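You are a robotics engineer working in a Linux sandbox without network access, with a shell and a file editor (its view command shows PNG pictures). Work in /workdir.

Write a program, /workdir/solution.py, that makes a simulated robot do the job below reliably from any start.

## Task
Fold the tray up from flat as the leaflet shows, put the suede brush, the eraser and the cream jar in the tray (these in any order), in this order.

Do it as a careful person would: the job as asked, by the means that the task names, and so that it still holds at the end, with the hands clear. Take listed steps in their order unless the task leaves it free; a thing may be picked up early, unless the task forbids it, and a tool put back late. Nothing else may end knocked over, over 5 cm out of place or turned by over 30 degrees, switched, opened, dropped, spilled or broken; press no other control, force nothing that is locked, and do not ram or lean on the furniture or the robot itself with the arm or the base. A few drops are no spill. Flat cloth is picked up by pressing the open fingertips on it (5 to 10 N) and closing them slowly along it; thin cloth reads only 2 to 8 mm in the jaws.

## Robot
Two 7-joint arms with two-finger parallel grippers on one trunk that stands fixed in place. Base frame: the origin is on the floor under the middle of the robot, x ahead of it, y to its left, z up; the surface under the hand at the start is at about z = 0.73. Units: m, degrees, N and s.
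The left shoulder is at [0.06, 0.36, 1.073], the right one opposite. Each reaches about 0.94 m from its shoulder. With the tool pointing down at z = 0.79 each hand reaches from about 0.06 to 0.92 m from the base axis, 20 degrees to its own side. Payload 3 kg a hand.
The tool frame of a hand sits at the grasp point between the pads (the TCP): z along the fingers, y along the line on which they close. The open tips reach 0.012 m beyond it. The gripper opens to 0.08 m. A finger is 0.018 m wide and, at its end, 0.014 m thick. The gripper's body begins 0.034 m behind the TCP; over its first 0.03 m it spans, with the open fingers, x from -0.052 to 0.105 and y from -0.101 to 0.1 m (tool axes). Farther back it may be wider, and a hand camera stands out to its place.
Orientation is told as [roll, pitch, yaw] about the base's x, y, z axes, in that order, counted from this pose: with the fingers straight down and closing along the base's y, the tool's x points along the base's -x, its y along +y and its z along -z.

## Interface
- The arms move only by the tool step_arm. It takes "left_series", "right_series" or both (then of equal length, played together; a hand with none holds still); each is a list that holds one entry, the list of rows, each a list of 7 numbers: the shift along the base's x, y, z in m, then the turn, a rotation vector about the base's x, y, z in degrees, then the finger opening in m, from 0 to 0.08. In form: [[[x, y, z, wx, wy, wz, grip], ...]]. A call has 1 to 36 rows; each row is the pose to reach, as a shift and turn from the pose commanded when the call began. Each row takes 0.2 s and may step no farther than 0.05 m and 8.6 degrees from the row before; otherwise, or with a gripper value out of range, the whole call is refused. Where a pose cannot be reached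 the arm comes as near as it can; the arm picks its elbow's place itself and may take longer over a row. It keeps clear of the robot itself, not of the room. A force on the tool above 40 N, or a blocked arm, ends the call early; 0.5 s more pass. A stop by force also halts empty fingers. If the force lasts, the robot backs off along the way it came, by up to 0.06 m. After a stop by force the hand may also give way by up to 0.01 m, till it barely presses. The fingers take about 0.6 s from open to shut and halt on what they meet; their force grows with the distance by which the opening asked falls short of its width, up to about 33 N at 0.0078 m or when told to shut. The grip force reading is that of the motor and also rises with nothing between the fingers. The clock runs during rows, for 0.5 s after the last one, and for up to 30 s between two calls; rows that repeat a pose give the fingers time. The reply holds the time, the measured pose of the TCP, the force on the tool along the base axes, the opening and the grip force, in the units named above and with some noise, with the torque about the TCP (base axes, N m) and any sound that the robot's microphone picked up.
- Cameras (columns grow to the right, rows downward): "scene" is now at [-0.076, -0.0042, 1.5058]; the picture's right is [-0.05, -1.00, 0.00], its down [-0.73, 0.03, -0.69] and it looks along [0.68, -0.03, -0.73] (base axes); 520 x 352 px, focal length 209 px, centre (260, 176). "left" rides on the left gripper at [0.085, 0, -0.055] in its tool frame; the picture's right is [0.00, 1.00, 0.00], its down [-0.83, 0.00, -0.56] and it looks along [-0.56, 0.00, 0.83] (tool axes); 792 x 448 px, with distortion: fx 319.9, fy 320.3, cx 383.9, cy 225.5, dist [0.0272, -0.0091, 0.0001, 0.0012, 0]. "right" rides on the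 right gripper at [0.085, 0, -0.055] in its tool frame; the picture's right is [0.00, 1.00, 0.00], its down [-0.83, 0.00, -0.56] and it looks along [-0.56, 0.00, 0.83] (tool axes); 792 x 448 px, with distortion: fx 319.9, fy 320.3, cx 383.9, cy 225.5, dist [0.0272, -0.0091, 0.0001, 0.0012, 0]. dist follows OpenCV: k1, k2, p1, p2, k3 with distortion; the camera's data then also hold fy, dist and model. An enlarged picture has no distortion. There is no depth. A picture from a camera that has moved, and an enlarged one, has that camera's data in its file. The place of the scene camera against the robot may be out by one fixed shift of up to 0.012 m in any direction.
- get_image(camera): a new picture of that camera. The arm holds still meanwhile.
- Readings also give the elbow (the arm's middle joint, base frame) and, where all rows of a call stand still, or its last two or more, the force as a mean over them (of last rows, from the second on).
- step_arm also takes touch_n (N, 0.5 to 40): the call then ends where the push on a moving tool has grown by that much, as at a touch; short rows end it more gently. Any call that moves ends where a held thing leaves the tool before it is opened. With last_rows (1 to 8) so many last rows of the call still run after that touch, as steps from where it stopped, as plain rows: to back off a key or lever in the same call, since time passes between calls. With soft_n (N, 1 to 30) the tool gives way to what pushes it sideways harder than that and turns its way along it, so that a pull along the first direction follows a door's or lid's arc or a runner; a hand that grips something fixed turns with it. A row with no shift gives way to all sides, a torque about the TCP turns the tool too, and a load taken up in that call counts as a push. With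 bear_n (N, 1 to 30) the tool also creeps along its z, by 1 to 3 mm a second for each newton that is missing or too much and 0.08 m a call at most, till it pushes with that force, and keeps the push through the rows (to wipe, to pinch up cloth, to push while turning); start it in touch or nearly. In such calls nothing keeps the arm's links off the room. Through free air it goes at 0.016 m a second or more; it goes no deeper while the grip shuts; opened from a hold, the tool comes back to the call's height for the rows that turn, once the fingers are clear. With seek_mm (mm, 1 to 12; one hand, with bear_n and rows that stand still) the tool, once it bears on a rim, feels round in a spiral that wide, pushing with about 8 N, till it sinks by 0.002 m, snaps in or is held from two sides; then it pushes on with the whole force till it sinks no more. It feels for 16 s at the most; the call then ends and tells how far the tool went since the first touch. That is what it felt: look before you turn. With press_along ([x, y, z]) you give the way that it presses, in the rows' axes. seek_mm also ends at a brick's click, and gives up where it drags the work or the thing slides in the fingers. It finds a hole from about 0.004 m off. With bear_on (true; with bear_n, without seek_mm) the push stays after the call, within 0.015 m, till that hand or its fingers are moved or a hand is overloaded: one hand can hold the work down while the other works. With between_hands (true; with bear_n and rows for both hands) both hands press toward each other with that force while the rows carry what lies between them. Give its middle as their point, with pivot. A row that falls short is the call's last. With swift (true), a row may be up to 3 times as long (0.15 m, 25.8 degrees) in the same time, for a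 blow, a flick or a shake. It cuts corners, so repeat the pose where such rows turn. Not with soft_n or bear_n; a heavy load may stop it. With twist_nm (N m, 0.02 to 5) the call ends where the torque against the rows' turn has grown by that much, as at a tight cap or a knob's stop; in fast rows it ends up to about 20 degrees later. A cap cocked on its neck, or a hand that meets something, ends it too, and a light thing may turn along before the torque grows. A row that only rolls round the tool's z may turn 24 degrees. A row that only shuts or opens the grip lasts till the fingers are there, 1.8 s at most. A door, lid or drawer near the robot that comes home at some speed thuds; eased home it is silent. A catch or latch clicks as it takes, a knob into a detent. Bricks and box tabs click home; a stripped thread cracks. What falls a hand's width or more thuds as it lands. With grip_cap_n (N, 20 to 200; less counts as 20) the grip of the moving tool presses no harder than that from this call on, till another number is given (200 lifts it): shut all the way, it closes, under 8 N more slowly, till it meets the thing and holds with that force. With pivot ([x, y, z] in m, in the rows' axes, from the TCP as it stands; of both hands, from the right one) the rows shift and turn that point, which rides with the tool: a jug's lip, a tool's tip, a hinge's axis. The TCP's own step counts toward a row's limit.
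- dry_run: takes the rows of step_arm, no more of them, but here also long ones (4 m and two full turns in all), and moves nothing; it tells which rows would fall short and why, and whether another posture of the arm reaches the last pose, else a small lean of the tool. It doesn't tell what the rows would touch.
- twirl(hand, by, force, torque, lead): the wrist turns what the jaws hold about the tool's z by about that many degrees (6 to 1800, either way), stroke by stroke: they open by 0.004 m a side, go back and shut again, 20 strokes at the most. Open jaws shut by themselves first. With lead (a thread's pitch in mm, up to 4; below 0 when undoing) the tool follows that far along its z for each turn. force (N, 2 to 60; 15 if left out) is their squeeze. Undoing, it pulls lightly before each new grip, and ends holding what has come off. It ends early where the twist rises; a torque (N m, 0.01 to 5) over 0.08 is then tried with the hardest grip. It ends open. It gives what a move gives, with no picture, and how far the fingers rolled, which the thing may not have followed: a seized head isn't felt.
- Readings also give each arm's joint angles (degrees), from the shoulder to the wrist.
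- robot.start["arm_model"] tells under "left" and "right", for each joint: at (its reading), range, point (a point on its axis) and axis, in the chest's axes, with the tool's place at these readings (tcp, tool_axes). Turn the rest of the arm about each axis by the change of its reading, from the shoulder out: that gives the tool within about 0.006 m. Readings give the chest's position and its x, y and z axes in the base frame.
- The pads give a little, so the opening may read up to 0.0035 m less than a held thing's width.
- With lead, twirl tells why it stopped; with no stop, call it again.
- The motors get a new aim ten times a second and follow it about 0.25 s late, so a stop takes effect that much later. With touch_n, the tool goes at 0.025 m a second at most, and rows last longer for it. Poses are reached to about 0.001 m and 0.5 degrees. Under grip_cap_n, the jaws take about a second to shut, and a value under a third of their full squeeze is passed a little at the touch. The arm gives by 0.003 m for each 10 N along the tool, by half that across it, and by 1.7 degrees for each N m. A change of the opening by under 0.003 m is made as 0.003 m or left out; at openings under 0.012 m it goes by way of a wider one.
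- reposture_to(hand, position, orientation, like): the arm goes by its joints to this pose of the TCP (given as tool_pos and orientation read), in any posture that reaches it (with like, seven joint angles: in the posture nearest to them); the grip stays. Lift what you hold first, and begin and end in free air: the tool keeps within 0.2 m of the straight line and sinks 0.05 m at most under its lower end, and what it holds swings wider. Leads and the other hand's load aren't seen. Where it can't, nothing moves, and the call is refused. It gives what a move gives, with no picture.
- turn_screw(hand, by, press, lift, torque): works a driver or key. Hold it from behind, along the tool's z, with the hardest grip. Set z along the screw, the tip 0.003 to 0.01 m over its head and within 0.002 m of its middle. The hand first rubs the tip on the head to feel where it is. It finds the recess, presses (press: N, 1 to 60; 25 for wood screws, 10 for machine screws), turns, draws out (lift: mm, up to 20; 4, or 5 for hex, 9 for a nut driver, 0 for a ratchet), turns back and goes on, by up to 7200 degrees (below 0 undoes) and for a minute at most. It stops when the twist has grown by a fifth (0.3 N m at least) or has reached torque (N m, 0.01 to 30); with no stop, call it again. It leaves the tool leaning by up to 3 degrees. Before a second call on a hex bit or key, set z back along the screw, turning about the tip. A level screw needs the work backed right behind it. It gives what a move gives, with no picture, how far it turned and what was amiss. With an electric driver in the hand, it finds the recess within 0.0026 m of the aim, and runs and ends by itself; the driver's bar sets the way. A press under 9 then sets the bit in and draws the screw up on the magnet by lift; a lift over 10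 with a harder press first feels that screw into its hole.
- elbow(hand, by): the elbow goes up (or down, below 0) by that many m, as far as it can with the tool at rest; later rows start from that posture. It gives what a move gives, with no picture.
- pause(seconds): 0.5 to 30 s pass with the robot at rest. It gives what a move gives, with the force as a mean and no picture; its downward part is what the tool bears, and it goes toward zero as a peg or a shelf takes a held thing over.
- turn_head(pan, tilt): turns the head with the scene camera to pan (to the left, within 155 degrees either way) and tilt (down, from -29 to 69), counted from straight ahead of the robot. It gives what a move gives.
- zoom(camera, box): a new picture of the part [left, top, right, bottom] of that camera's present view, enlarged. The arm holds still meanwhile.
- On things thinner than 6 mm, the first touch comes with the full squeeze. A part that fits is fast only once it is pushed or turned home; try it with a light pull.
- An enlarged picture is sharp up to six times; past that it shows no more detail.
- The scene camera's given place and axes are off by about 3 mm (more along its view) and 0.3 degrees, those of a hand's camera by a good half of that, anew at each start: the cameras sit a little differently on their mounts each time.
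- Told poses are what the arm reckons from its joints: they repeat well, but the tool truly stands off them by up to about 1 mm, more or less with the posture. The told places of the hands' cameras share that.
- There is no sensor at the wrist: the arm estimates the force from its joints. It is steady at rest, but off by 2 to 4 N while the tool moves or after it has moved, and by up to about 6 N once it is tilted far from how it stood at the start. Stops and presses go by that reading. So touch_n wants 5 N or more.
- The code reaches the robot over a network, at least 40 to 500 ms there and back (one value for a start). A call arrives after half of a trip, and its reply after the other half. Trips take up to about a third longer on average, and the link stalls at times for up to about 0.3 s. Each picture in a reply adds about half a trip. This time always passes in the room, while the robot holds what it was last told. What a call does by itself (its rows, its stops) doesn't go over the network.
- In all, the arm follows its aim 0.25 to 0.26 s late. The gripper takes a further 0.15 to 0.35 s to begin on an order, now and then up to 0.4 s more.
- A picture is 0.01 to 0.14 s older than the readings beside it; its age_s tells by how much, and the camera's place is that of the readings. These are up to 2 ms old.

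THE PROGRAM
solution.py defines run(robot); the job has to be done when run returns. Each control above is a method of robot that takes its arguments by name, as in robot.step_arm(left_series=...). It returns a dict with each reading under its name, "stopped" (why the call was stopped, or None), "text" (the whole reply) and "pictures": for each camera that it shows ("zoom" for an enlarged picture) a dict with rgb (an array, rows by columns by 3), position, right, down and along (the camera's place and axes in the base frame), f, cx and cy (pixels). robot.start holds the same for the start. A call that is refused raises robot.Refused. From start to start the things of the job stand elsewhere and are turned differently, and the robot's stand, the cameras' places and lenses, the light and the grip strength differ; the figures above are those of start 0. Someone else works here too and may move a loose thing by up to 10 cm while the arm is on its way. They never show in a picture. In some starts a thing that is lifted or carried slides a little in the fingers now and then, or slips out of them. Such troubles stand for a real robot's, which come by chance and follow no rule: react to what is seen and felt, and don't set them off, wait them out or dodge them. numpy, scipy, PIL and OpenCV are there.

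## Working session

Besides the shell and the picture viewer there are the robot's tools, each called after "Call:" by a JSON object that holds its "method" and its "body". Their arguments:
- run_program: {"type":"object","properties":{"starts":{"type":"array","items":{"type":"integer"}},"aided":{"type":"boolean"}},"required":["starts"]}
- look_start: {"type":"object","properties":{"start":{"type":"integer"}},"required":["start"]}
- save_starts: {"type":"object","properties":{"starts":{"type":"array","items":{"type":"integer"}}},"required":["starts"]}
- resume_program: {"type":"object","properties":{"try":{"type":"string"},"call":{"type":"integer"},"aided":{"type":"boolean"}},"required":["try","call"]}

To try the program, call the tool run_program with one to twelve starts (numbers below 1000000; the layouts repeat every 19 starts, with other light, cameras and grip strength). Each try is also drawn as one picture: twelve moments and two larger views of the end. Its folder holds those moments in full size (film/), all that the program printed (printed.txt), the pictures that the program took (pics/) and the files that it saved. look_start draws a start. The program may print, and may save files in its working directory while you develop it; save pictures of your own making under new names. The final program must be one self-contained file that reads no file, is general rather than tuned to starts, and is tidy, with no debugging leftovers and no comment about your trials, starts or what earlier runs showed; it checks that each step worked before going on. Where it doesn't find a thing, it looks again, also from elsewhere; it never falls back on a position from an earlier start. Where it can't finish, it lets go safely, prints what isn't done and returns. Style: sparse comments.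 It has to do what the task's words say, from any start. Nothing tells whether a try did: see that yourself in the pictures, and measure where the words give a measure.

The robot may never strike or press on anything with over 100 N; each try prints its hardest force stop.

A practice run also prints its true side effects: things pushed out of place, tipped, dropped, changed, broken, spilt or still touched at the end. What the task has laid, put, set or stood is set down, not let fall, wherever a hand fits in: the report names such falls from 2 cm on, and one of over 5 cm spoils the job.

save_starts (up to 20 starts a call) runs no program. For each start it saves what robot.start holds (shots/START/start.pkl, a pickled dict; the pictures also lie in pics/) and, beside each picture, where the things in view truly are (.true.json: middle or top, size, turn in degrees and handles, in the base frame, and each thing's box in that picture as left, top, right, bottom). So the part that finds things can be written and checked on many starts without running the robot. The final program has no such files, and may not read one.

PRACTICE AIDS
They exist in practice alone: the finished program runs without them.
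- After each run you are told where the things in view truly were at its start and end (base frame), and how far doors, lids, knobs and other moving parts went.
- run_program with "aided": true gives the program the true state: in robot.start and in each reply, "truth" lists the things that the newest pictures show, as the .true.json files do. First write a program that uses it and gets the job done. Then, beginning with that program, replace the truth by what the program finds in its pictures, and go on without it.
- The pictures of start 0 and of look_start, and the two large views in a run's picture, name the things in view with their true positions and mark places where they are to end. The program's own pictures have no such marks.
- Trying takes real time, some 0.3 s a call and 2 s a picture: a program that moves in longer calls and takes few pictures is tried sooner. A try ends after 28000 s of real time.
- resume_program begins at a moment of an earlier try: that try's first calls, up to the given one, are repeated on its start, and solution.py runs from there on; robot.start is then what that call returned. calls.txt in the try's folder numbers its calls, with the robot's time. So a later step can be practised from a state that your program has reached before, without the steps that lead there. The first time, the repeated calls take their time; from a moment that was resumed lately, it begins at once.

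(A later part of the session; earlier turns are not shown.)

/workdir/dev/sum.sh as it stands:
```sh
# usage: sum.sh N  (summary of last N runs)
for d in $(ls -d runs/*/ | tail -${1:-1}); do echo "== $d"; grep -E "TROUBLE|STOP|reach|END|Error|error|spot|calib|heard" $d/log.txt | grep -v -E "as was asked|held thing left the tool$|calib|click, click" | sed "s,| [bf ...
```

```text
truly, at the start (base frame, m): tray middle [0.562, 0.184, 0.731], turned -73.0 degrees; suede brush middle [0.646, -0.334, 0.755], turned 16.0 degrees; tray inside top [0.566, 0.185, 0.733], turned -73.0 degrees; eraser middle [0.629, -0.256, 0.75], turned 5.0 degrees; cream jar middle [0.612, -0.17, 0.76], turned 12.0 degrees; tray back wall middle [0.659, 0.213, 0.731], turned to 0.0 degrees (shut 90.0, open 0.0); tray left outer wall middle [0.521, 0.32, 0.731], turned to 0.0 degrees (shut 90.0, open 0.0); tray left back ear middle [0.616, 0.348, 0.731], turned to 0.0 degrees (shut 90.0, open 0.0); small black work board middle [0.63, -0.26, 0.735], turned 12.0 degrees; tray left wall top middle [0.512, 0.351, 0.731], turned to 0.0 degrees (shut 90.0, open 0.0); tray front wall middle [0.466, 0.155, 0.731], turned to 0.0 degrees (shut 90.0, open 0.0); tray right back ear middle [0.699, 0.076, 0.731], turned to 0.0 degrees (shut 90.0, open 0.0); tray right outer wall middle [0.604, 0.047, 0.731], turned to 0.0 degrees (shut 90.0, open 0.0); tray left inner wall middle [0.503, 0.382, 0.731], turned to 0.0 degrees (shut 90.0, open 0.0); tray left front ear middle [0.426, 0.291, 0.731], turned to 0.0 degrees (shut 90.0, open 0.0); tray right wall top middle [0.613, 0.016, 0.731], turned to 0.0 degrees (shut 90.0, open 0.0)
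truly, at the end (base frame, m): tray middle [0.535, 0.12, 0.731], turned -89.0 degrees; suede brush middle [0.518, 0.152, 0.748], turned 90.0 degrees; tray inside top [0.539, 0.12, 0.733], turned -89.0 degrees; eraser middle [0.558, 0.066, 0.743], turned 0.0 degrees; cream jar middle [0.565, 0.161, 0.753], turned -6.0 degrees; tray right wall top middle [0.536, 0.01, 0.79], turned to 89.0 degrees (shut 90.0, open 0.0); tray back wall middle [0.607, 0.121, 0.761], turned to 89.4 degrees (shut 90.0, open 0.0); tray right inner wall middle [0.536, 0.014, 0.761], turned to 90.3 degrees (shut 90.0, open 0.0); tray right outer wall middle [0.536, 0.007, 0.761], turned to 89.5 degrees (shut 90.0, open 0.0); tray right back ear middle [0.576, 0.011, 0.76], turned to 89.6 degrees (shut 90.0, open 0.0); tray front wall middle [0.464, 0.12, 0.761], turned to 90.3 degrees (shut 90.0, open 0.0); tray right front ear middle [0.497, 0.01, 0.759], turned to 89.6 degrees (shut 90.0, open 0.0); tray left wall top middle [0.534, 0.23, 0.789], turned to 90.6 degrees (shut 90.0, open 0.0); tray left inner wall middle [0.534, 0.227, 0.761], turned to 88.7 degrees (shut 90.0, open 0.0); tray left back ear middle [0.573, 0.231, 0.76], turned to 89.6 degrees (shut 90.0, open 0.0); tray left outer wall middle [0.534, 0.234, 0.761], turned to 89.5 degrees (shut 90.0, open 0.0)
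truly, parts that move: tray back wall turns from 90 (shut) to 0 (open) degrees: 0 at the start, 0 to 157.8 on the way, 89.4 at the end; tray left outer wall turns from 90 (shut) to 0 (open) degrees: 0 at the start, 0 to 90.4 on the way, 89.5 at the end; tray left back ear turns from 90 (shut) to 0 (open) degrees: 0 at the start, -68.4 to 153 on the way, 89.6 at the end; tray left wall top turns from 90 (shut) to 0 (open) degrees: 0 at the start, 0 to 99.5 on the way, 90.6 at the end; tray front wall turns from 90 (shut) to 0 (open) degrees: 0 at the start, -1 to 157.7 on the way, 90.3 at the end; tray right back ear turns from 90 (shut) to 0 (open) degrees: 0 at the start, -68.4 to 150.3 on the way, 89.6 at the end; tray right outer wall turns from 90 (shut) to 0 (open) degrees: 0 at the start, -0.1 to 90.5 on the way, 89.5 at the end; tray left inner wall turns from 90 (shut) to 0 (open) degrees: 0 at the start, 0 to 109.9 on the way, 88.7 at the end

start 102: the program ran to its end; ended at 660 s after 309 calls; force stops 0; side effects: none; picture: runs/050_start102/film.png
truly, at the start (base frame, m): tray middle [0.608, 0.271, 0.731], turned 97.0 degrees; suede brush middle [0.7, -0.211, 0.755], turned 0.0 degrees; tray inside top [0.604, 0.27, 0.733], turned 97.0 degrees; eraser middle [0.705, -0.132, 0.75], turned -11.0 degrees; cream jar middle [0.711, -0.045, 0.76], turned -4.0 degrees; tray right outer wall middle [0.591, 0.412, 0.731], turned to 0.0 degrees (shut 90.0, open 0.0); tray back wall middle [0.508, 0.259, 0.731], turned to 0.0 degrees (shut 90.0, open 0.0); tray front wall middle [0.708, 0.283, 0.731], turned to 0.0 degrees (shut 90.0, open 0.0); tray right wall top middle [0.588, 0.445, 0.731], turned to 0.0 degrees (shut 90.0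, open 0.0); tray right back ear middle [0.493, 0.4, 0.731], turned to 0.0 degrees (shut 90.0, open 0.0); tray right front ear middle [0.69, 0.424, 0.731], turned to 0.0 degrees (shut 90.0, open 0.0); small black work board middle [0.705, -0.137, 0.735], turned -4.0 degrees; tray right inner wall middle [0.584, 0.476, 0.731], turned to 0.0 degrees (shut 90.0, open 0.0); tray leaflet middle [0.866, 0.326, 0.863], turned -80.0 degrees; tray left outer wall middle [0.625, 0.129, 0.731], turned to 0.0 degrees (shut 90.0, open 0.0); tray left back ear middle [0.527, 0.118, 0.731], turned to 0.0 degrees (shut 90.0, open 0.0)
truly, at the end (base frame, m): tray middle [0.534, 0.119, 0.731], turned 80.0 degrees; suede brush middle [0.524, 0.15, 0.748], turned 80.0 degrees; tray inside top [0.53, 0.119, 0.733], turned 80.0 degrees; eraser middle [0.547, 0.062, 0.743], turned -10.0 degrees; cream jar middle [0.572, 0.153, 0.753], turned -44.0 degrees; tray left wall top middle [0.515, 0.01, 0.79], turned to 88.8 degrees (shut 90.0, open 0.0); tray front wall middle [0.605, 0.106, 0.761], turned to 89.4 degrees (shut 90.0, open 0.0); tray left inner wall middle [0.516, 0.014, 0.761], turned to 90.5 degrees (shut 90.0, open 0.0); tray left outer wall middle [0.514, 0.007, 0.761], turned to 89.5 degrees (shut 90.0, open 0.0); tray left front ear middle [0.554, 0.003, 0.76], turned to 89.6 degrees (shut 90.0, open 0.0); tray back wall middle [0.464, 0.131, 0.761], turned to 90.1 degrees (shut 90.0, open 0.0); tray left back ear middle [0.476, 0.017, 0.759], turned to 89.6 degrees (shut 90.0, open 0.0); tray right wall top middle [0.553, 0.227, 0.789], turned to 90.5 degrees (shut 90.0, open 0.0); tray right inner wall middle [0.553, 0.224, 0.761], turned to 88.8 degrees (shut 90.0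, open 0.0); tray right front ear middle [0.592, 0.22, 0.76], turned to 89.6 degrees (shut 90.0, open 0.0); tray right outer wall middle [0.554, 0.231, 0.761], turned to 89.5 degrees (shut 90.0, open 0.0)
truly, parts that move: tray right outer wall turns from 90 (shut) to 0 (open) degrees: 0 at the start, 0 to 90.4 on the way, 89.5 at the end; tray back wall turns from 90 (shut) to 0 (open) degrees: 0 at the start, -0.8 to 158.3 on the way, 90.1 at the end; tray front wall turns from 90 (shut) to 0 (open) degrees: 0 at the start, 0 to 153.6 on the way, 89.4 at the end; tray right wall top turns from 90 (shut) to 0 (open) degrees: 0 at the start, 0 to 99.3 on the way, 90.5 at the end; tray right back ear turns from 90 (shut) to 0 (open) degrees: 0 at the start, -70 to 150 on the way, 89.6 at the end; tray right front ear turns from 90 (shut) to 0 (open) degrees: 0 at the start, -54.1 to 150.7 on the way, 89.6 at the end; tray right inner wall turns from 90 (shut) to 0 (open) degrees: 0 at the start, 0 to 109.8 on the way, 88.8 at the end; tray left outer wall turns from 90 (shut) to 0 (open) degrees: 0 at the start, -1.3 to 90.5 on the way, 89.5 at the end

start 103: the program ran to its end; ended at 632 s after 288 calls; force stops 0; side effects: none; picture: runs/050_start103/film.png
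truly, at the start (base frame, m): tray middle [0.545, 0.173, 0.731], turned -80.0 degrees; suede brush middle [0.72, -0.169, 0.755], turned 140.0 degrees; tray inside top [0.549, 0.174, 0.733], turned -80.0 degrees; eraser middle [0.664, -0.227, 0.75], turned 129.0 degrees; cream jar middle [0.604, -0.289, 0.76], turned 136.0 degrees; tray leaflet middle [0.851, 0.259, 0.863], turned -75.0 degrees; small black work board middle [0.668, -0.223, 0.735], turned 136.0 degrees; tray back wall middle [0.644, 0.19, 0.731], turned to 0.0 degrees (shut 90.0, open 0.0); tray right inner wall middle [0.58, -0.03, 0.731], turned to 0.0 degrees (shut 90.0, open 0.0); tray left back ear middle [0.619, 0.33, 0.731], turned to 0.0 degrees (shut 90.0, open 0.0); tray right back ear middle [0.667, 0.05, 0.731], turned to 0.0 degrees (shut 90.0, open 0.0); tray right wall top middle [0.574, 0.001, 0.731], turned to 0.0 degrees (shut 90.0, open 0.0); tray right front ear middle [0.471, 0.017, 0.731], turned to 0.0 degrees (shut 90.0, open 0.0); tray left outer wall middle [0.521, 0.314, 0.731], turned to 0.0 degrees (shut 90.0, open 0.0); tray right outer wall middle [0.569, 0.033, 0.731], turned to 0.0 degrees (shut 90.0, open 0.0); tray left wall top middle [0.516, 0.346, 0.731], turned to 0.0 degrees (shut 90.0, open 0.0)
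truly, at the end (base frame, m): tray middle [0.489, 0.161, 0.731], turned -100.0 degrees; suede brush middle [0.478, 0.193, 0.748], turned -100.0 degrees; tray inside top [0.493, 0.16, 0.733], turned -100.0 degrees; eraser middle [0.507, 0.104, 0.743], turned 171.0 degrees; cream jar middle [0.527, 0.197, 0.753], turned 111.0 degrees; tray right wall top middle [0.47, 0.052, 0.79], turned to 89.0 degrees (shut 90.0, open 0.0); tray back wall middle [0.56, 0.149, 0.761], turned to 89.6 degrees (shut 90.0, open 0.0); tray right inner wall middle [0.471, 0.056, 0.761], turned to 90.2 degrees (shut 90.0, open 0.0); tray right outer wall middle [0.47, 0.049, 0.761], turned to 89.5 degrees (shut 90.0, open 0.0); tray front wall middle [0.419, 0.173, 0.761], turned to 89.9 degrees (shut 90.0, open 0.0); tray right front ear middle [0.432, 0.059, 0.759], turned to 89.6 degrees (shut 90.0, open 0.0); tray left wall top middle [0.508, 0.269, 0.789], turned to 90.6 degrees (shut 90.0, open 0.0); tray left inner wall middle [0.507, 0.266, 0.761], turned to 88.7 degrees (shut 90.0, open 0.0); tray left outer wall middle [0.508, 0.273, 0.761], turned to 89.5 degrees (shut 90.0, open 0.0); tray left front ear middle [0.469, 0.276, 0.759], turned to 89.6 degrees (shut 90.0, open 0.0); tray leaflet middle [0.851, 0.259, 0.863], turned -75.0 degrees
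truly, parts that move: tray back wall turns from 90 (shut) to 0 (open) degrees: 0 at the start, 0 to 157.6 on the way, 89.6 at the end; tray right inner wall turns from 90 (shut) to 0 (open) degrees: 0 at the start, 0 to 108.6 on the way, 90.2 at the end; tray left back ear turns from 90 (shut) to 0 (open) degrees: 0 at the start, -68 to 151.3 on the way, 89.6 at the end; tray right back ear turns from 90 (shut) to 0 (open) degrees: 0 at the start, -68 to 149.6 on the way, 89.6 at the end; tray right wall top turns from 90 (shut) to 0 (open) degrees: 0 at the start, 0 to 99.4 on the way, 89 at the end; tray right front ear turns from 90 (shut) to 0 (open) degrees: 0 at the start, -68.8 to 152 on the way, 89.6 at the end; tray left outer wall turns from 90 (shut) to 0 (open) degrees: 0 at the start, 0 to 90.4 on the way, 89.5 at the end; tray right outer wall turns from 90 (shut) to 0 (open) degrees: 0 at the start, -3.1 to 90.5 on the way, 89.5 at the end

start 104: the program ran to its end; ended at 631 s after 310 calls; force stops 0; side effects: none; picture: runs/050_start104/film.png
truly, at the start (base frame, m): tray middle [0.641, 0.23, 0.731], turned -83.0 degrees; suede brush middle [0.788, -0.181, 0.755], turned 80.0 degrees; tray inside top [0.645, 0.23, 0.733], turned -83.0 degrees; eraser middle [0.71, -0.163, 0.75], turned 69.0 degrees; cream jar middle [0.626, -0.142, 0.76], turned 76.0 degrees; tray left front ear middle [0.525, 0.358, 0.731], turned to 0.0 degrees (shut 90.0, open 0.0); tray left outer wall middle [0.623, 0.371, 0.731], turned to 0.0 degrees (shut 90.0, open 0.0); tray left wall top middle [0.619, 0.403, 0.731], turned to 0.0 degrees (shut 90.0, open 0.0); tray front wall middle [0.541, 0.217, 0.731], turned to 0.0 degrees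 (shut 90.0, open 0.0); tray left inner wall middle [0.615, 0.435, 0.731], turned to 0.0 degrees (shut 90.0, open 0.0); tray left back ear middle [0.722, 0.383, 0.731], turned to 0.0 degrees (shut 90.0, open 0.0); small black work board middle [0.715, -0.164, 0.735], turned 76.0 degrees; tray back wall middle [0.741, 0.242, 0.731], turned to 0.0 degrees (shut 90.0, open 0.0); tray right front ear middle [0.56, 0.076, 0.731], turned to 0.0 degrees (shut 90.0, open 0.0); tray right outer wall middle [0.659, 0.088, 0.731], turned to 0.0 degrees (shut 90.0, open 0.0); tray leaflet middle [0.903, 0.255, 0.863], turned -94.0 degrees
truly, at the end (base frame, m): tray middle [0.533, 0.13, 0.731], turned -90.0 degrees; suede brush middle [0.515, 0.16, 0.748], turned 91.0 degrees; tray inside top [0.537, 0.13, 0.733], turned -90.0 degrees; eraser middle [0.555, 0.076, 0.743], turned 1.0 degrees; cream jar middle [0.564, 0.171, 0.753], turned 62.0 degrees; tray right wall top middle [0.534, 0.02, 0.79], turned to 88.7 degrees (shut 90.0, open 0.0); tray back wall middle [0.605, 0.131, 0.761], turned to 89.4 degrees (shut 90.0, open 0.0); tray right inner wall middle [0.534, 0.024, 0.761], turned to 90.6 degrees (shut 90.0, open 0.0); tray right outer wall middle [0.534, 0.017, 0.761], turned to 89.5 degrees (shut 90.0, open 0.0); tray right back ear middle [0.573, 0.02, 0.76], turned to 89.6 degrees (shut 90.0, open 0.0); tray front wall middle [0.462, 0.13, 0.761], turned to 90.2 degrees (shut 90.0, open 0.0); tray right front ear middle [0.495, 0.02, 0.759], turned to 89.6 degrees (shut 90.0, open 0.0); tray left wall top middle [0.532, 0.24, 0.79], turned to 90.5 degrees (shut 90.0, open 0.0); tray left inner wall middle [0.532, 0.236, 0.761], turned to 88.8 degrees (shut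 90.0, open 0.0); tray left back ear middle [0.572, 0.241, 0.76], turned to 89.6 degrees (shut 90.0, open 0.0); tray left outer wall middle [0.532, 0.244, 0.761], turned to 89.5 degrees (shut 90.0, open 0.0)
truly, parts that move: tray left front ear turns from 90 (shut) to 0 (open) degrees: 0 at the start, -68.1 to 150.9 on the way, 89.6 at the end; tray left outer wall turns from 90 (shut) to 0 (open) degrees: 0 at the start, -0.2 to 90.4 on the way, 89.5 at the end; tray left wall top turns from 90 (shut) to 0 (open) degrees: 0 at the start, 0 to 99.2 on the way, 90.5 at the end; tray front wall turns from 90 (shut) to 0 (open) degrees: 0 at the start, -0.7 to 157.7 on the way, 90.2 at the end; tray left inner wall turns from 90 (shut) to 0 (open) degrees: 0 at the start, 0 to 109.3 on the way, 88.8 at the end; tray left back ear turns from 90 (shut) to 0 (open) degrees: 0 at the start, -68.3 to 150.9 on the way, 89.6 at the end; tray back wall turns from 90 (shut) to 0 (open) degrees: 0 at the start, 0 to 157.8 on the way, 89.4 at the end; tray right front ear turns from 90 (shut) to 0 (open) degrees: 0 at the start, -68.1 to 152.7 on the way, 89.6 at the end

start 105: the program ran to its end; ended at 681 s after 322 calls; force stops 0; side effects: none; picture: runs/050_start105/film.png
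truly, at the start (base frame, m): tray middle [0.587, 0.214, 0.731], turned 79.0 degrees; suede brush middle [0.711, -0.287, 0.755], turned 85.0 degrees; tray inside top [0.583, 0.215, 0.733], turned 79.0 degrees; eraser middle [0.632, -0.275, 0.75], turned 74.0 degrees; cream jar middle [0.546, -0.262, 0.76], turned 81.0 degrees; small black work board middle [0.637, -0.276, 0.735], turned 81.0 degrees; tray left back ear middle [0.462, 0.095, 0.731], turned to 0.0 degrees (shut 90.0, open 0.0); tray left outer wall middle [0.559, 0.075, 0.731], turned to 0.0 degrees (shut 90.0, open 0.0); tray back wall middle [0.489, 0.234, 0.731], turned to 0.0 degrees (shut 90.0, open 0.0); tray left wall top middle [0.553, 0.043, 0.731], turned to 0.0 degrees (shut 90.0, open 0.0); tray left inner wall middle [0.547, 0.012, 0.731], turned to 0.0 degrees (shut 90.0, open 0.0); tray left front ear middle [0.657, 0.056, 0.731], turned to 0.0 degrees (shut 90.0, open 0.0); tray front wall middle [0.686, 0.195, 0.731], turned to 0.0 degrees (shut 90.0, open 0.0); tray right back ear middle [0.518, 0.373, 0.731], turned to 0.0 degrees (shut 90.0, open 0.0); tray right outer wall middle [0.615, 0.354, 0.731], turned to 0.0 degrees (shut 90.0, open 0.0); tray leaflet middle [0.843, 0.126, 0.863], turned -95.0 degrees
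truly, at the end (base frame, m): tray middle [0.485, 0.159, 0.731], turned 80.0 degrees; suede brush middle [0.472, 0.191, 0.748], turned 80.0 degrees; tray inside top [0.481, 0.16, 0.733], turned 80.0 degrees; eraser middle [0.496, 0.102, 0.743], turned -10.0 degrees; cream jar middle [0.522, 0.194, 0.753], turned 56.0 degrees; tray left wall top middle [0.465, 0.051, 0.79], turned to 88.7 degrees (shut 90.0, open 0.0); tray front wall middle [0.555, 0.147, 0.761], turned to 89.4 degrees (shut 90.0, open 0.0); tray left inner wall middle [0.466, 0.055, 0.761], turned to 90.6 degrees (shut 90.0, open 0.0); tray left outer wall middle [0.465, 0.047, 0.761], turned to 89.5 degrees (shut 90.0, open 0.0); tray left front ear middle [0.504, 0.044, 0.76], turned to 89.6 degrees (shut 90.0, open 0.0); tray back wall middle [0.414, 0.172, 0.761], turned to 90.1 degrees (shut 90.0, open 0.0); tray left back ear middle [0.427, 0.058, 0.759], turned to 89.6 degrees (shut 90.0, open 0.0); tray right wall top middle [0.504, 0.268, 0.789], turned to 90.7 degrees (shut 90.0, open 0.0); tray right inner wall middle [0.503, 0.264, 0.761], turned to 88.6 degrees (shut 90.0, open 0.0); tray right front ear middle [0.543, 0.261, 0.76], turned to 89.6 degrees (shut 90.0, open 0.0); tray right outer wall middle [0.505, 0.271, 0.761], turned to 89.5 degrees (shut 90.0, open 0.0)
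truly, parts that move: tray left back ear turns from 90 (shut) to 0 (open) degrees: 0 at the start, -66.4 to 153.7 on the way, 89.6 at the end; tray left outer wall turns from 90 (shut) to 0 (open) degrees: 0 at the start, -1.7 to 90.5 on the way, 89.5 at the end; tray back wall turns from 90 (shut) to 0 (open) degrees: 0 at the start, -0.9 to 157.2 on the way, 90.1 at the end; tray left wall top turns from 90 (shut) to 0 (open) degrees: 0 at the start, 0 to 99.4 on the way, 88.7 at the end; tray left inner wall turns from 90 (shut) to 0 (open) degrees: 0 at the start, 0 to 110.2 on the way, 90.6 at the end; tray left front ear turns from 90 (shut) to 0 (open) degrees: 0 at the start, -61.8 to 148.9 on the way, 89.6 at the end; tray front wall turns from 90 (shut) to 0 (open) degrees: 0 at the start, 0 to 155.8 on the way, 89.4 at the end; tray right back ear turns from 90 (shut) to 0 (open) degrees: 0 at the start, -66.4 to 151.6 on the way, 89.6 at the end

start 106: the program ran to its end; ended at 751 s after 322 calls; force stops 0; side effects: none; picture: runs/050_start106/film.png
truly, at the start (base frame, m): tray middle [0.686, 0.219, 0.731], turned -89.0 degrees; suede brush middle [0.738, -0.285, 0.755], turned -26.0 degrees; tray inside top [0.69, 0.22, 0.733], turned -89.0 degrees; eraser middle [0.778, -0.215, 0.75], turned -37.0 degrees; cream jar middle [0.821, -0.14, 0.76], turned -30.0 degrees; tray front wall middle [0.586, 0.217, 0.731], turned to 0.0 degrees (shut 90.0, open 0.0); small black work board middle [0.775, -0.22, 0.735], turned -30.0 degrees; tray left front ear middle [0.584, 0.359, 0.731], turned to 0.0 degrees (shut 90.0, open 0.0); tray left outer wall middle [0.683, 0.362, 0.731], turned to 0.0 degrees (shut 90.0,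 open 0.0); tray right front ear middle [0.591, 0.075, 0.731], turned to 0.0 degrees (shut 90.0, open 0.0); tray left wall top middle [0.682, 0.394, 0.731], turned to 0.0 degrees (shut 90.0, open 0.0); tray right inner wall middle [0.692, 0.013, 0.731], turned to 0.0 degrees (shut 90.0, open 0.0); tray left inner wall middle [0.681, 0.426, 0.731], turned to 0.0 degrees (shut 90.0, open 0.0); tray right outer wall middle [0.69, 0.077, 0.731], turned to 0.0 degrees (shut 90.0, open 0.0); tray back wall middle [0.787, 0.222, 0.731], turned to 0.0 degrees (shut 90.0, open 0.0); tray right wall top middle [0.691, 0.045, 0.731], turned to 0.0 degrees (shut 90.0, open 0.0)
truly, at the end (base frame, m): tray middle [0.579, 0.08, 0.731], turned -100.0 degrees; suede brush middle [0.568, 0.115, 0.748], turned 80.0 degrees; tray inside top [0.583, 0.08, 0.733], turned -100.0 degrees; eraser middle [0.591, 0.023, 0.743], turned -10.0 degrees; cream jar middle [0.617, 0.115, 0.753], turned -63.0 degrees; tray right wall top middle [0.561, -0.028, 0.79], turned to 88.5 degrees (shut 90.0, open 0.0); tray back wall middle [0.65, 0.068, 0.761], turned to 89.4 degrees (shut 90.0, open 0.0); tray right inner wall middle [0.561, -0.024, 0.761], turned to 90.8 degrees (shut 90.0, open 0.0); tray right outer wall middle [0.56, -0.031, 0.761], turned to 89.5 degrees (shut 90.0, open 0.0); tray right back ear middle [0.6, -0.035, 0.76], turned to 89.6 degrees (shut 90.0, open 0.0); tray front wall middle [0.508, 0.092, 0.761], turned to 89.9 degrees (shut 90.0, open 0.0); tray right front ear middle [0.522, -0.022, 0.759], turned to 89.6 degrees (shut 90.0, open 0.0); tray left wall top middle [0.597, 0.189, 0.79], turned to 90.3 degrees (shut 90.0, open 0.0); tray left inner wall middle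 [0.597, 0.185, 0.761], turned to 89.0 degrees (shut 90.0, open 0.0); tray left back ear middle [0.636, 0.182, 0.76], turned to 89.6 degrees (shut 90.0, open 0.0); tray left outer wall middle [0.598, 0.192, 0.761], turned to 89.5 degrees (shut 90.0, open 0.0)
truly, parts that move: tray front wall turns from 90 (shut) to 0 (open) degrees: 0 at the start, -0.8 to 156.7 on the way, 89.9 at the end; tray left front ear turns from 90 (shut) to 0 (open) degrees: 0 at the start, -64.8 to 152.9 on the way, 89.6 at the end; tray left outer wall turns from 90 (shut) to 0 (open) degrees: 0 at the start, 0 to 90.4 on the way, 89.5 at the end; tray right front ear turns from 90 (shut) to 0 (open) degrees: 0 at the start, -64.8 to 151.9 on the way, 89.6 at the end; tray left wall top turns from 90 (shut) to 0 (open) degrees: 0 at the start, 0 to 99.6 on the way, 90.3 at the end; tray right inner wall turns from 90 (shut) to 0 (open) degrees: 0 at the start, 0 to 109.8 on the way, 90.8 at the end; tray left inner wall turns from 90 (shut) to 0 (open) degrees: 0 at the start, 0 to 108.9 on the way, 89 at the end; tray right outer wall turns from 90 (shut) to 0 (open) degrees: 0 at the start, 0 to 90.5 on the way, 89.5 at the end
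```

```bash
cd /workdir; cp -r src dev/src_050; sh dev/sum.sh 12 150; grep -n -E "==|find|spot|TROUBLE|elbow|reposture|reach" runs/050_start35/log.txt | tail -60 | cut -c1-170
```

```text
== runs/050_start101/
  spot (0.501 0.180 0.1) edge (0.431 0.000 0.1)
  spot (0.501 0.180 0.1) edge (0.431 0.000 0.1)
  spot (0.536 0.180 0.1) edge (0.431 0.000 0.1)
  spot (0.536 0.180 0.1) edge (0.431 0.000 0.1)
  spot (0.536 0.200 0.1) edge (0.431 0.000 0.1)
  spot (0.536 0.200 0.1) edge (0.431 0.000 0.1)
  spot (0.536 0.120 0.1) edge (0.431 0.000 0.1)
  #255 TROUBLE Trouble('stopped in row 4 (right hand): the held thing left the tool; the commanded pose is now the measured one') 
#299 t=655 cpu=21 END bw=89 fw=90 lbe=90 lfe=90 liw=89 low=90 lwt=91 rbe=90 rfe=90 riw=90 row=90 rwt=89
== runs/050_start102/
  spot (0.502 0.280 -0.3) edge (0.430 0.000 -0.3)
  spot (0.502 0.280 -0.3) edge (0.430 0.000 -0.3)
  spot (0.537 0.259 -0.3) edge (0.430 0.000 -0.3)
  spot (0.537 0.259 -0.3) edge (0.430 0.000 -0.3)
  #165 right hand out of reach, approached as far as the arm can: row 10 (row 10: the arm would meet the other arm; short by 0.002 m and 3.0 degrees)
  spot (0.537 0.259 -0.3) edge (0.430 0.000 -0.3)
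  spot (0.537 0.259 -0.3) edge (0.430 0.000 -0.3)
  spot (0.536 0.119 -10.3) edge (0.430 0.000 -0.3)
#309 t=660 cpu=20 END bw=89 fw=90 lbe=90 lfe=90 liw=89 low=90 lwt=90 rbe=90 rfe=90 riw=90 row=90 rwt=89
== runs/050_start103/
  spot (0.453 0.180 0.1) edge (0.383 0.000 0.1)
  spot (0.453 0.180 0.1) edge (0.383 0.000 0.1)
  spot (0.488 0.160 -19.9) edge (0.383 0.000 0.1)
  spot (0.488 0.160 -19.9) edge (0.383 0.000 0.1)
  #145 right hand out of reach, approached as far as the arm can: row 10 (row 10: the arm would meet the other arm; short by 0.003 m and 4.0 degrees)
  spot (0.488 0.160 -9.9) edge (0.383 0.000 0.1)
  spot (0.488 0.160 -9.9) edge (0.383 0.000 0.1)
  spot (0.488 0.160 -9.9) edge (0.383 0.000 0.1)
#288 t=631 cpu=20 END bw=90 fw=90 lbe=90 lfe=90 liw=89 low=90 lwt=91 rbe=90 rfe=90 riw=90 row=90 rwt=89
== runs/050_start104/
  spot (0.499 0.220 0.1) edge (0.430 0.000 0.1)
  spot (0.499 0.220 0.1) edge (0.430 0.000 0.1)
  spot (0.534 0.220 0.1) edge (0.430 0.000 0.1)
  spot (0.534 0.220 0.1) edge (0.430 0.000 0.1)
  spot (0.534 0.220 0.1) edge (0.430 0.000 0.1)
  spot (0.534 0.220 0.1) edge (0.430 0.000 0.1)
  spot (0.535 0.120 0.1) edge (0.430 0.000 0.1)
#310 t=631 cpu=20 END bw=89 fw=90 lbe=90 lfe=90 liw=89 low=90 lwt=90 rbe=90 rfe=90 riw=91 row=90 rwt=89
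== runs/050_start105/
  spot (0.451 0.220 -0.1) edge (0.380 0.000 -0.1)
  spot (0.451 0.220 -0.1) edge (0.380 0.000 -0.1)
  spot (0.486 0.240 -10.1) edge (0.380 0.000 -0.1)
  spot (0.486 0.240 -10.1) edge (0.380 0.000 -0.1)
  #161 right hand out of reach, approached as far as the arm can: row 10 (row 10: the arm would meet the other arm; short by 0.007 m and 8.0 degrees)
  spot (0.486 0.240 -10.1) edge (0.380 0.000 -0.1)
  spot (0.486 0.240 -10.1) edge (0.380 0.000 -0.1)
  spot (0.485 0.160 -10.1) edge (0.380 0.000 -0.1)
  #258 TROUBLE Trouble('stopped in row 4 (right hand): the held thing left the tool; the commanded pose is now the measured one') 
#322 t=680 cpu=22 END bw=89 fw=90 lbe=90 lfe=90 liw=89 low=90 lwt=91 rbe=90 rfe=90 riw=91 row=90 rwt=89
== runs/050_start106/
  spot (0.545 0.220 0.0) edge (0.475 0.000 0.0)
  spot (0.545 0.220 0.0) edge (0.475 0.000 0.0)
  spot (0.580 0.220 0.0) edge (0.475 0.000 0.0)
  spot (0.580 0.220 -10.0) edge (0.475 0.000 0.0)
  spot (0.580 0.220 -10.0) edge (0.475 0.000 0.0)
  spot (0.580 0.220 -10.0) edge (0.475 0.000 0.0)
  spot (0.580 0.080 -10.0) edge (0.475 0.000 0.0)
#322 t=751 cpu=21 END bw=89 fw=90 lbe=90 lfe=90 liw=89 low=90 lwt=90 rbe=90 rfe=90 riw=91 row=90 rwt=88
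== runs/050_start13/
  spot (0.448 0.320 0.2) edge (0.379 0.000 0.2)
  spot (0.448 0.320 0.2) edge (0.379 0.000 0.2)
  spot (0.483 0.340 0.2) edge (0.379 0.000 0.2)
  spot (0.483 0.340 -9.8) edge (0.379 0.000 0.2)
  #145 right hand out of reach, approached as far as the arm can: row 10 (row 10: the arm would meet the other arm; short by 0.005 m and 6.0 degrees)
  spot (0.483 0.300 -9.8) edge (0.379 0.000 0.2)
  spot (0.483 0.300 -9.8) edge (0.379 0.000 0.2)
  spot (0.484 0.180 -19.8) edge (0.379 0.000 0.2)
#286 t=643 cpu=19 END bw=89 fw=90 lbe=90 lfe=90 liw=88 low=90 lwt=91 rbe=90 rfe=90 riw=90 row=90 rwt=89
== runs/050_start19/
  spot (0.549 0.260 -0.1) edge (0.479 0.000 -0.1)
  #51 right hand out of reach, approached as far as the arm can: row 10 (row 10: the arm is stretched; short by 0.001 m and 3.0 degrees)
  spot (0.549 0.260 -0.1) edge (0.479 0.000 -0.1)
  spot (0.584 0.260 -0.1) edge (0.479 0.000 -0.1)
  spot (0.584 0.240 -10.1) edge (0.479 0.000 -0.1)
  spot (0.584 0.220 -10.1) edge (0.479 0.000 -0.1)
  spot (0.584 0.220 -10.1) edge (0.479 0.000 -0.1)
  spot (0.584 0.080 -20.1) edge (0.479 0.000 -0.1)
#305 t=725 cpu=20 END bw=89 fw=90 lbe=90 lfe=90 liw=89 low=90 lwt=91 rbe=90 rfe=90 riw=90 row=90 rwt=89
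== runs/050_start22/
  spot (0.400 0.140 -0.1) edge (0.330 0.000 -0.1)
  spot (0.400 0.140 -0.1) edge (0.330 0.000 -0.1)
  spot (0.515 0.300 -0.1) edge (0.330 0.000 -0.1)
  spot (0.495 0.300 -10.1) edge (0.330 0.000 -0.1)
  #162 right hand out of reach, approached as far as the arm can: row 10 (row 10: the arm would meet the other arm; short by 0.005 m and 6.0 degrees)
  spot (0.495 0.300 -10.1) edge (0.330 0.000 -0.1)
  spot (0.495 0.300 -10.1) edge (0.330 0.000 -0.1)
  spot (0.435 0.200 -10.1) edge (0.330 0.000 -0.1)
#314 t=718 cpu=21 END bw=89 fw=90 lbe=90 lfe=90 liw=89 low=90 lwt=91 rbe=90 rfe=90 riw=91 row=90 rwt=89
== runs/050_start35/
  spot (0.402 0.220 -0.1) edge (0.332 0.000 -0.1)
  spot (0.402 0.220 -0.1) edge (0.332 0.000 -0.1)
  spot (0.437 0.340 -10.1) edge (0.332 0.000 -0.1)
  spot (0.437 0.340 -10.1) edge (0.332 0.000 -0.1)
  #145 right hand out of reach, approached as far as the arm can: row 13 (row 13: the arm would meet the other arm; short by 0.006 m and 7.0 degrees)
  #147 right hand out of reach, approached as far as the arm can: row 1 (row 1: the arm would meet the other arm; short by 0.006 m and 7.0 degrees)
  #149 right hand out of reach, approached as far as the arm can: row 1 (row 1: the arm would meet the other arm; short by 0.006 m and 7.0 degrees)
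  #151 right hand out of reach, approached as far as the arm can: row 1 (row 1: the arm would meet the other arm; short by 0.006 m and 7.0 degrees)
  spot (0.437 0.340 -10.1) edge (0.332 0.000 -0.1)
  #153 left hand out of reach, approached as far as the arm can: row 1 (row 1: the arm would meet the robot's body; short by 0.0 m and 0.0 degrees)
  #154 right hand out of reach, approached as far as the arm can: row 2 (row 2: the arm would meet the other arm; short by 0.006 m and 7.0 degrees)
  #156 right hand out of reach, approached as far as the arm can: row 1 (row 1: the arm would meet the other arm; short by 0.007 m and 6.0 degrees)
  #158 right hand out of reach, approached as far as the arm can: row 1 (row 1: the arm would meet the other arm; short by 0.007 m and 7.0 degrees)
  #160 right hand out of reach, approached as far as the arm can: row 1 (row 1: the arm would meet the other arm; short by 0.007 m and 7.0 degrees)
  #167 right hand out of reach, approached as far as the arm can: row 29 (row 29: the arm would meet the other arm; short by 0.006 m and 1.0 degrees)
  #169 right hand out of reach, approached as far as the arm can: row 1 (row 1: the arm would meet the other arm; short by 0.005 m and 1.0 degrees)
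  #171 right hand out of reach, approached as far as the arm can: row 1 (row 1: the arm would meet the other arm; short by 0.004 m and 1.0 degrees)
  #173 right hand out of reach, approached as far as the arm can: row 1 (row 1: the arm would meet the other arm; short by 0.004 m and 1.0 degrees)
  #173 TROUBLE Trouble('a pose is out of reach') 
  #175 right hand out of reach, approached as far as the arm can: row 1 (row 1: the arm would meet the other arm; short by 0.012 m and 0.0 degrees)
  #177 right hand out of reach, approached as far as the arm can: row 1 (row 1: the arm would meet the other arm; short by 0.012 m and 0.0 degrees)
  #179 right hand out of reach, approached as far as the arm can: row 1 (row 1: the arm would meet the other arm; short by 0.012 m and 0.0 degrees)
  #181 right hand out of reach, approached as far as the arm can: row 1 (row 1: the arm would meet the other arm; short by 0.012 m and 0.0 degrees)
  #192 right hand out of reach, approached as far as the arm can: row 3 (row 3: the arm would meet the other arm; short by 0.018 m and 4.0 degrees)
  #201 TROUBLE Trouble('the tray is not in view') 
  #215 TROUBLE Trouble('the tray is not in view') 
  #229 TROUBLE Trouble('the tray is not in view') 
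#231 t=458 cpu=19 END bw=90 fw=90 lbe=88 lfe=90 rbe=88 rfe=89 row=51
Not done: the right end wall, the left end wall, setting it ready, and filling the tray (the tray is not in view).
== runs/050_start4/
  spot (0.400 0.220 -0.1) edge (0.330 0.000 -0.1)
  spot (0.400 0.220 -0.1) edge (0.330 0.000 -0.1)
  spot (0.475 0.280 -10.1) edge (0.330 0.000 -0.1)
  spot (0.475 0.280 -10.1) edge (0.330 0.000 -0.1)
  #144 right hand out of reach, approached as far as the arm can: row 10 (row 10: the arm would meet the other arm; short by 0.007 m and 8.0 degrees)
  spot (0.475 0.280 -10.1) edge (0.330 0.000 -0.1)
  spot (0.475 0.280 -10.1) edge (0.330 0.000 -0.1)
  spot (0.435 0.200 -10.1) edge (0.330 0.000 -0.1)
  #245 TROUBLE Trouble('stopped in row 4 (right hand): the held thing left the tool; the commanded pose is now the measured one') 
  #277 TROUBLE Trouble('stopped in row 10 (right hand): the held thing left the tool; the commanded pose is now the measured one') 
#338 t=693 cpu=25 END bw=89 fw=90 lbe=90 lfe=90 liw=88 low=90 lwt=91 rbe=90 rfe=90 riw=90 row=90 rwt=89
== runs/050_start56/
  spot (0.499 0.320 -0.2) edge (0.428 0.000 -0.2)
  #38 right hand out of reach, approached as far as the arm can: row 9 (row 9: the arm is stretched; short by 0.002 m and 7.0 degrees)
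  spot (0.499 0.320 -0.2) edge (0.428 0.000 -0.2)
  spot (0.534 0.340 9.8) edge (0.428 0.000 -0.2)
  spot (0.534 0.340 -20.2) edge (0.428 0.000 -0.2)
  #167 right hand out of reach, approached as far as the arm can: row 11 (row 11: the arm would meet the other arm; short by 0.004 m and 5.0 degrees)
  spot (0.534 0.280 -20.2) edge (0.428 0.000 -0.2)
  spot (0.534 0.280 -20.2) edge (0.428 0.000 -0.2)
  spot (0.533 0.120 -20.2) edge (0.428 0.000 -0.2)
#317 t=706 cpu=21 END bw=89 fw=90 lbe=90 lfe=90 liw=88 low=90 lwt=91 rbe=90 rfe=90 riw=91 row=90 rwt=89
179:  #150 elbow left [-113.  -37.  113.  156.   80.   49. -173.]
180:  #151 right hand out of reach, approached as far as the arm can: row 1 (row 1: the arm would meet the other arm; short by 0.006 m and 7.0 degrees)
182:  #152 find r0.12 (0.440 0.341 -7.2) q0.025 err [1 1] 2.8 | bw=90 fw=90 lbe=89 lfe=90 rbe=88 rfe=89
185:#152 t=336 == end_wall (-1,)
186:  spot (0.437 0.340 -10.1) edge (0.332 0.000 -0.1)
187:  #153 left hand out of reach, approached as far as the arm can: row 1 (row 1: the arm would meet the robot's body; short by 0.0 m and 0.0 degrees)
189:  #154 right hand out of reach, approached as far as the arm can: row 2 (row 2: the arm would meet the other arm; short by 0.006 m and 7.0 degrees)
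190:  #155 elbow left [-113.  -37.  113.  156.   80.   49. -173.]
191:  #156 right hand out of reach, approached as far as the arm can: row 1 (row 1: the arm would meet the other arm; short by 0.007 m and 6.0 degrees)
192:  #157 elbow left [-113.  -37.  113.  156.   80.   49. -173.]
193:  #158 right hand out of reach, approached as far as the arm can: row 1 (row 1: the arm would meet the other arm; short by 0.007 m and 7.0 degrees)
194:  #159 elbow left [-113.  -37.  113.  156.   80.   49. -173.]
195:  #160 right hand out of reach, approached as far as the arm can: row 1 (row 1: the arm would meet the other arm; short by 0.007 m and 7.0 degrees)
197:  #161 find r0.12 (0.440 0.342 -8.3) q0.039 err [1 2] 1.7 | bw=90 fw=90 lbe=89 lfe=90 rbe=88 rfe=89
203:  #167 right hand out of reach, approached as far as the arm can: row 29 (row 29: the arm would meet the other arm; short by 0.006 m and 1.0 degrees)
204:  #168 elbow left [-112.  -39.  111.  156.   82.   52. -173.]
205:  #169 right hand out of reach, approached as far as the arm can: row 1 (row 1: the arm would meet the other arm; short by 0.005 m and 1.0 degrees)
206:  #170 elbow left [-110.  -42.  110.  156.   84.   55. -174.]
207:  #171 right hand out of reach, approached as far as the arm can: row 1 (row 1: the arm would meet the other arm; short by 0.004 m and 1.0 degrees)
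208:  #172 elbow left [-108.  -45.  109.  156.   85.   58. -174.]
209:  #173 right hand out of reach, approached as far as the arm can: row 1 (row 1: the arm would meet the other arm; short by 0.004 m and 1.0 degrees)
210:  #173 TROUBLE Trouble('a pose is out of reach') | bw=90 fw=90 lbe=89 lfe=90 rbe=90 rfe=90 riw=5 row=90 rwt=5
212:  #175 right hand out of reach, approached as far as the arm can: row 1 (row 1: the arm would meet the other arm; short by 0.012 m and 0.0 degrees)
213:  #176 elbow left [-107.  -49.  108.  156.   87.   61. -174.]
214:  #177 right hand out of reach, approached as far as the arm can: row 1 (row 1: the arm would meet the other arm; short by 0.012 m and 0.0 degrees)
215:  #178 elbow left [-107.  -49.  108.  156.   87.   61. -174.]
216:  #179 right hand out of reach, approached as far as the arm can: row 1 (row 1: the arm would meet the other arm; short by 0.012 m and 0.0 degrees)
217:  #180 elbow left [-107.  -49.  108.  156.   87.   61. -174.]
218:  #181 right hand out of reach, approached as far as the arm can: row 1 (row 1: the arm would meet the other arm; short by 0.012 m and 0.0 degrees)
223:  #186 reposture_to left [-54.  -1.  18. 132.   0.  49. -36.]
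224:  #187 reposture_to right [ 30.   5.  11. 125.  -1.  50.  43.]
225:#187 t=386 == end_wall (-1,)
227:  #189 reposture_to right [ 30.   5.  11. 125.  -1.  50.  42.]
229:  #191 find r0.12 (0.457 0.449 -9.7) q0.020 err [4 5] -2.7 | bw=90 fw=90 lbe=88 lfe=90 rbe=88 rfe=89 row=51
230:  #192 right hand out of reach, approached as far as the arm can: row 3 (row 3: the arm would meet the other arm; short by 0.018 m and 4.0 degrees)
231:  #193 elbow left [  36.  -18.  -56.  166.   -3.   31. -114.]
233:  #195 find r0.20 (0.453 0.448 -7.8) q0.019 err [1 3] -0.8 | bw=90 fw=90 lbe=88 lfe=90 rbe=88 rfe=89 row=51
235:  #197 find r0.12 (0.456 0.449 -9.6) q0.019 err [4 4] -2.6 | bw=90 fw=90 lbe=88 lfe=90 rbe=88 rfe=89 row=51
237:  #199 find r0.20 (0.452 0.443 -6.7) q0.028 err [ 0 -2] 0.3 | bw=90 fw=90 lbe=88 lfe=90 rbe=88 rfe=89 row=51
239:  #201 find r0.12 (0.456 0.449 -9.6) q0.019 err [4 4] -2.6 | bw=90 fw=90 lbe=88 lfe=90 rbe=88 rfe=89 row=51
240:  #201 TROUBLE Trouble('the tray is not in view') | bw=90 fw=90 lbe=88 lfe=90 rbe=88 rfe=89 row=51
242:  #203 reposture_to left [-16.  -1. -21. 132.  -0.  49. -36.]
243:#203 t=412 == end_wall (-1,)
245:  #205 reposture_to left [-15.  -1. -21. 132.  -0.  49. -36.]
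247:  #207 find r0.12 (0.457 0.449 -9.7) q0.019 err [4 4] -2.7 | bw=90 fw=90 lbe=88 lfe=90 rbe=88 rfe=89 row=51
249:  #209 find r0.20 (0.457 0.433 -5.1) q0.020 err [  6 -11] 1.9 | bw=90 fw=90 lbe=88 lfe=90 rbe=88 rfe=89 row=51
251:  #211 find r0.12 (0.456 0.449 -9.7) q0.020 err [4 4] -2.7 | bw=90 fw=90 lbe=88 lfe=90 rbe=88 rfe=89 row=51
253:  #213 find r0.20 (0.452 0.443 -6.4) q0.026 err [ 0 -2] 0.6 | bw=90 fw=90 lbe=88 lfe=90 rbe=88 rfe=89 row=51
255:  #215 find r0.12 (0.455 0.449 -9.4) q0.019 err [3 4] -2.4 | bw=90 fw=90 lbe=88 lfe=90 rbe=88 rfe=89 row=51
256:  #215 TROUBLE Trouble('the tray is not in view') | bw=90 fw=90 lbe=88 lfe=90 rbe=88 rfe=89 row=51
258:  #217 reposture_to left [-16.  -1. -21. 132.  -0.  48. -36.]
259:#217 t=435 == end_wall (-1,)
261:  #219 reposture_to left [-16.  -1. -21. 132.  -1.  49. -36.]
263:  #221 find r0.12 (0.456 0.449 -9.5) q0.020 err [4 4] -2.5 | bw=90 fw=90 lbe=88 lfe=90 rbe=88 rfe=89 row=51
265:  #223 find r0.20 (0.458 0.436 -5.9) q0.017 err [ 7 -8] 1.1 | bw=90 fw=90 lbe=88 lfe=90 rbe=88 rfe=89 row=51
267:  #225 find r0.12 (0.457 0.449 -9.7) q0.020 err [4 4] -2.7 | bw=90 fw=90 lbe=88 lfe=90 rbe=88 rfe=89 row=51
269:  #227 find r0.20 (0.452 0.443 -6.7) q0.028 err [ 0 -2] 0.3 | bw=90 fw=90 lbe=88 lfe=90 rbe=88 rfe=89 row=51
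271:  #229 find r0.12 (0.457 0.449 -9.8) q0.020 err [5 4] -2.8 | bw=90 fw=90 lbe=88 lfe=90 rbe=88 rfe=89 row=51
272:  #229 TROUBLE Trouble('the tray is not in view') | bw=90 fw=90 lbe=88 lfe=90 rbe=88 rfe=89 row=51
274:  #231 reposture_to left [-16.  -1. -20. 132.   0.  49. -36.]
```

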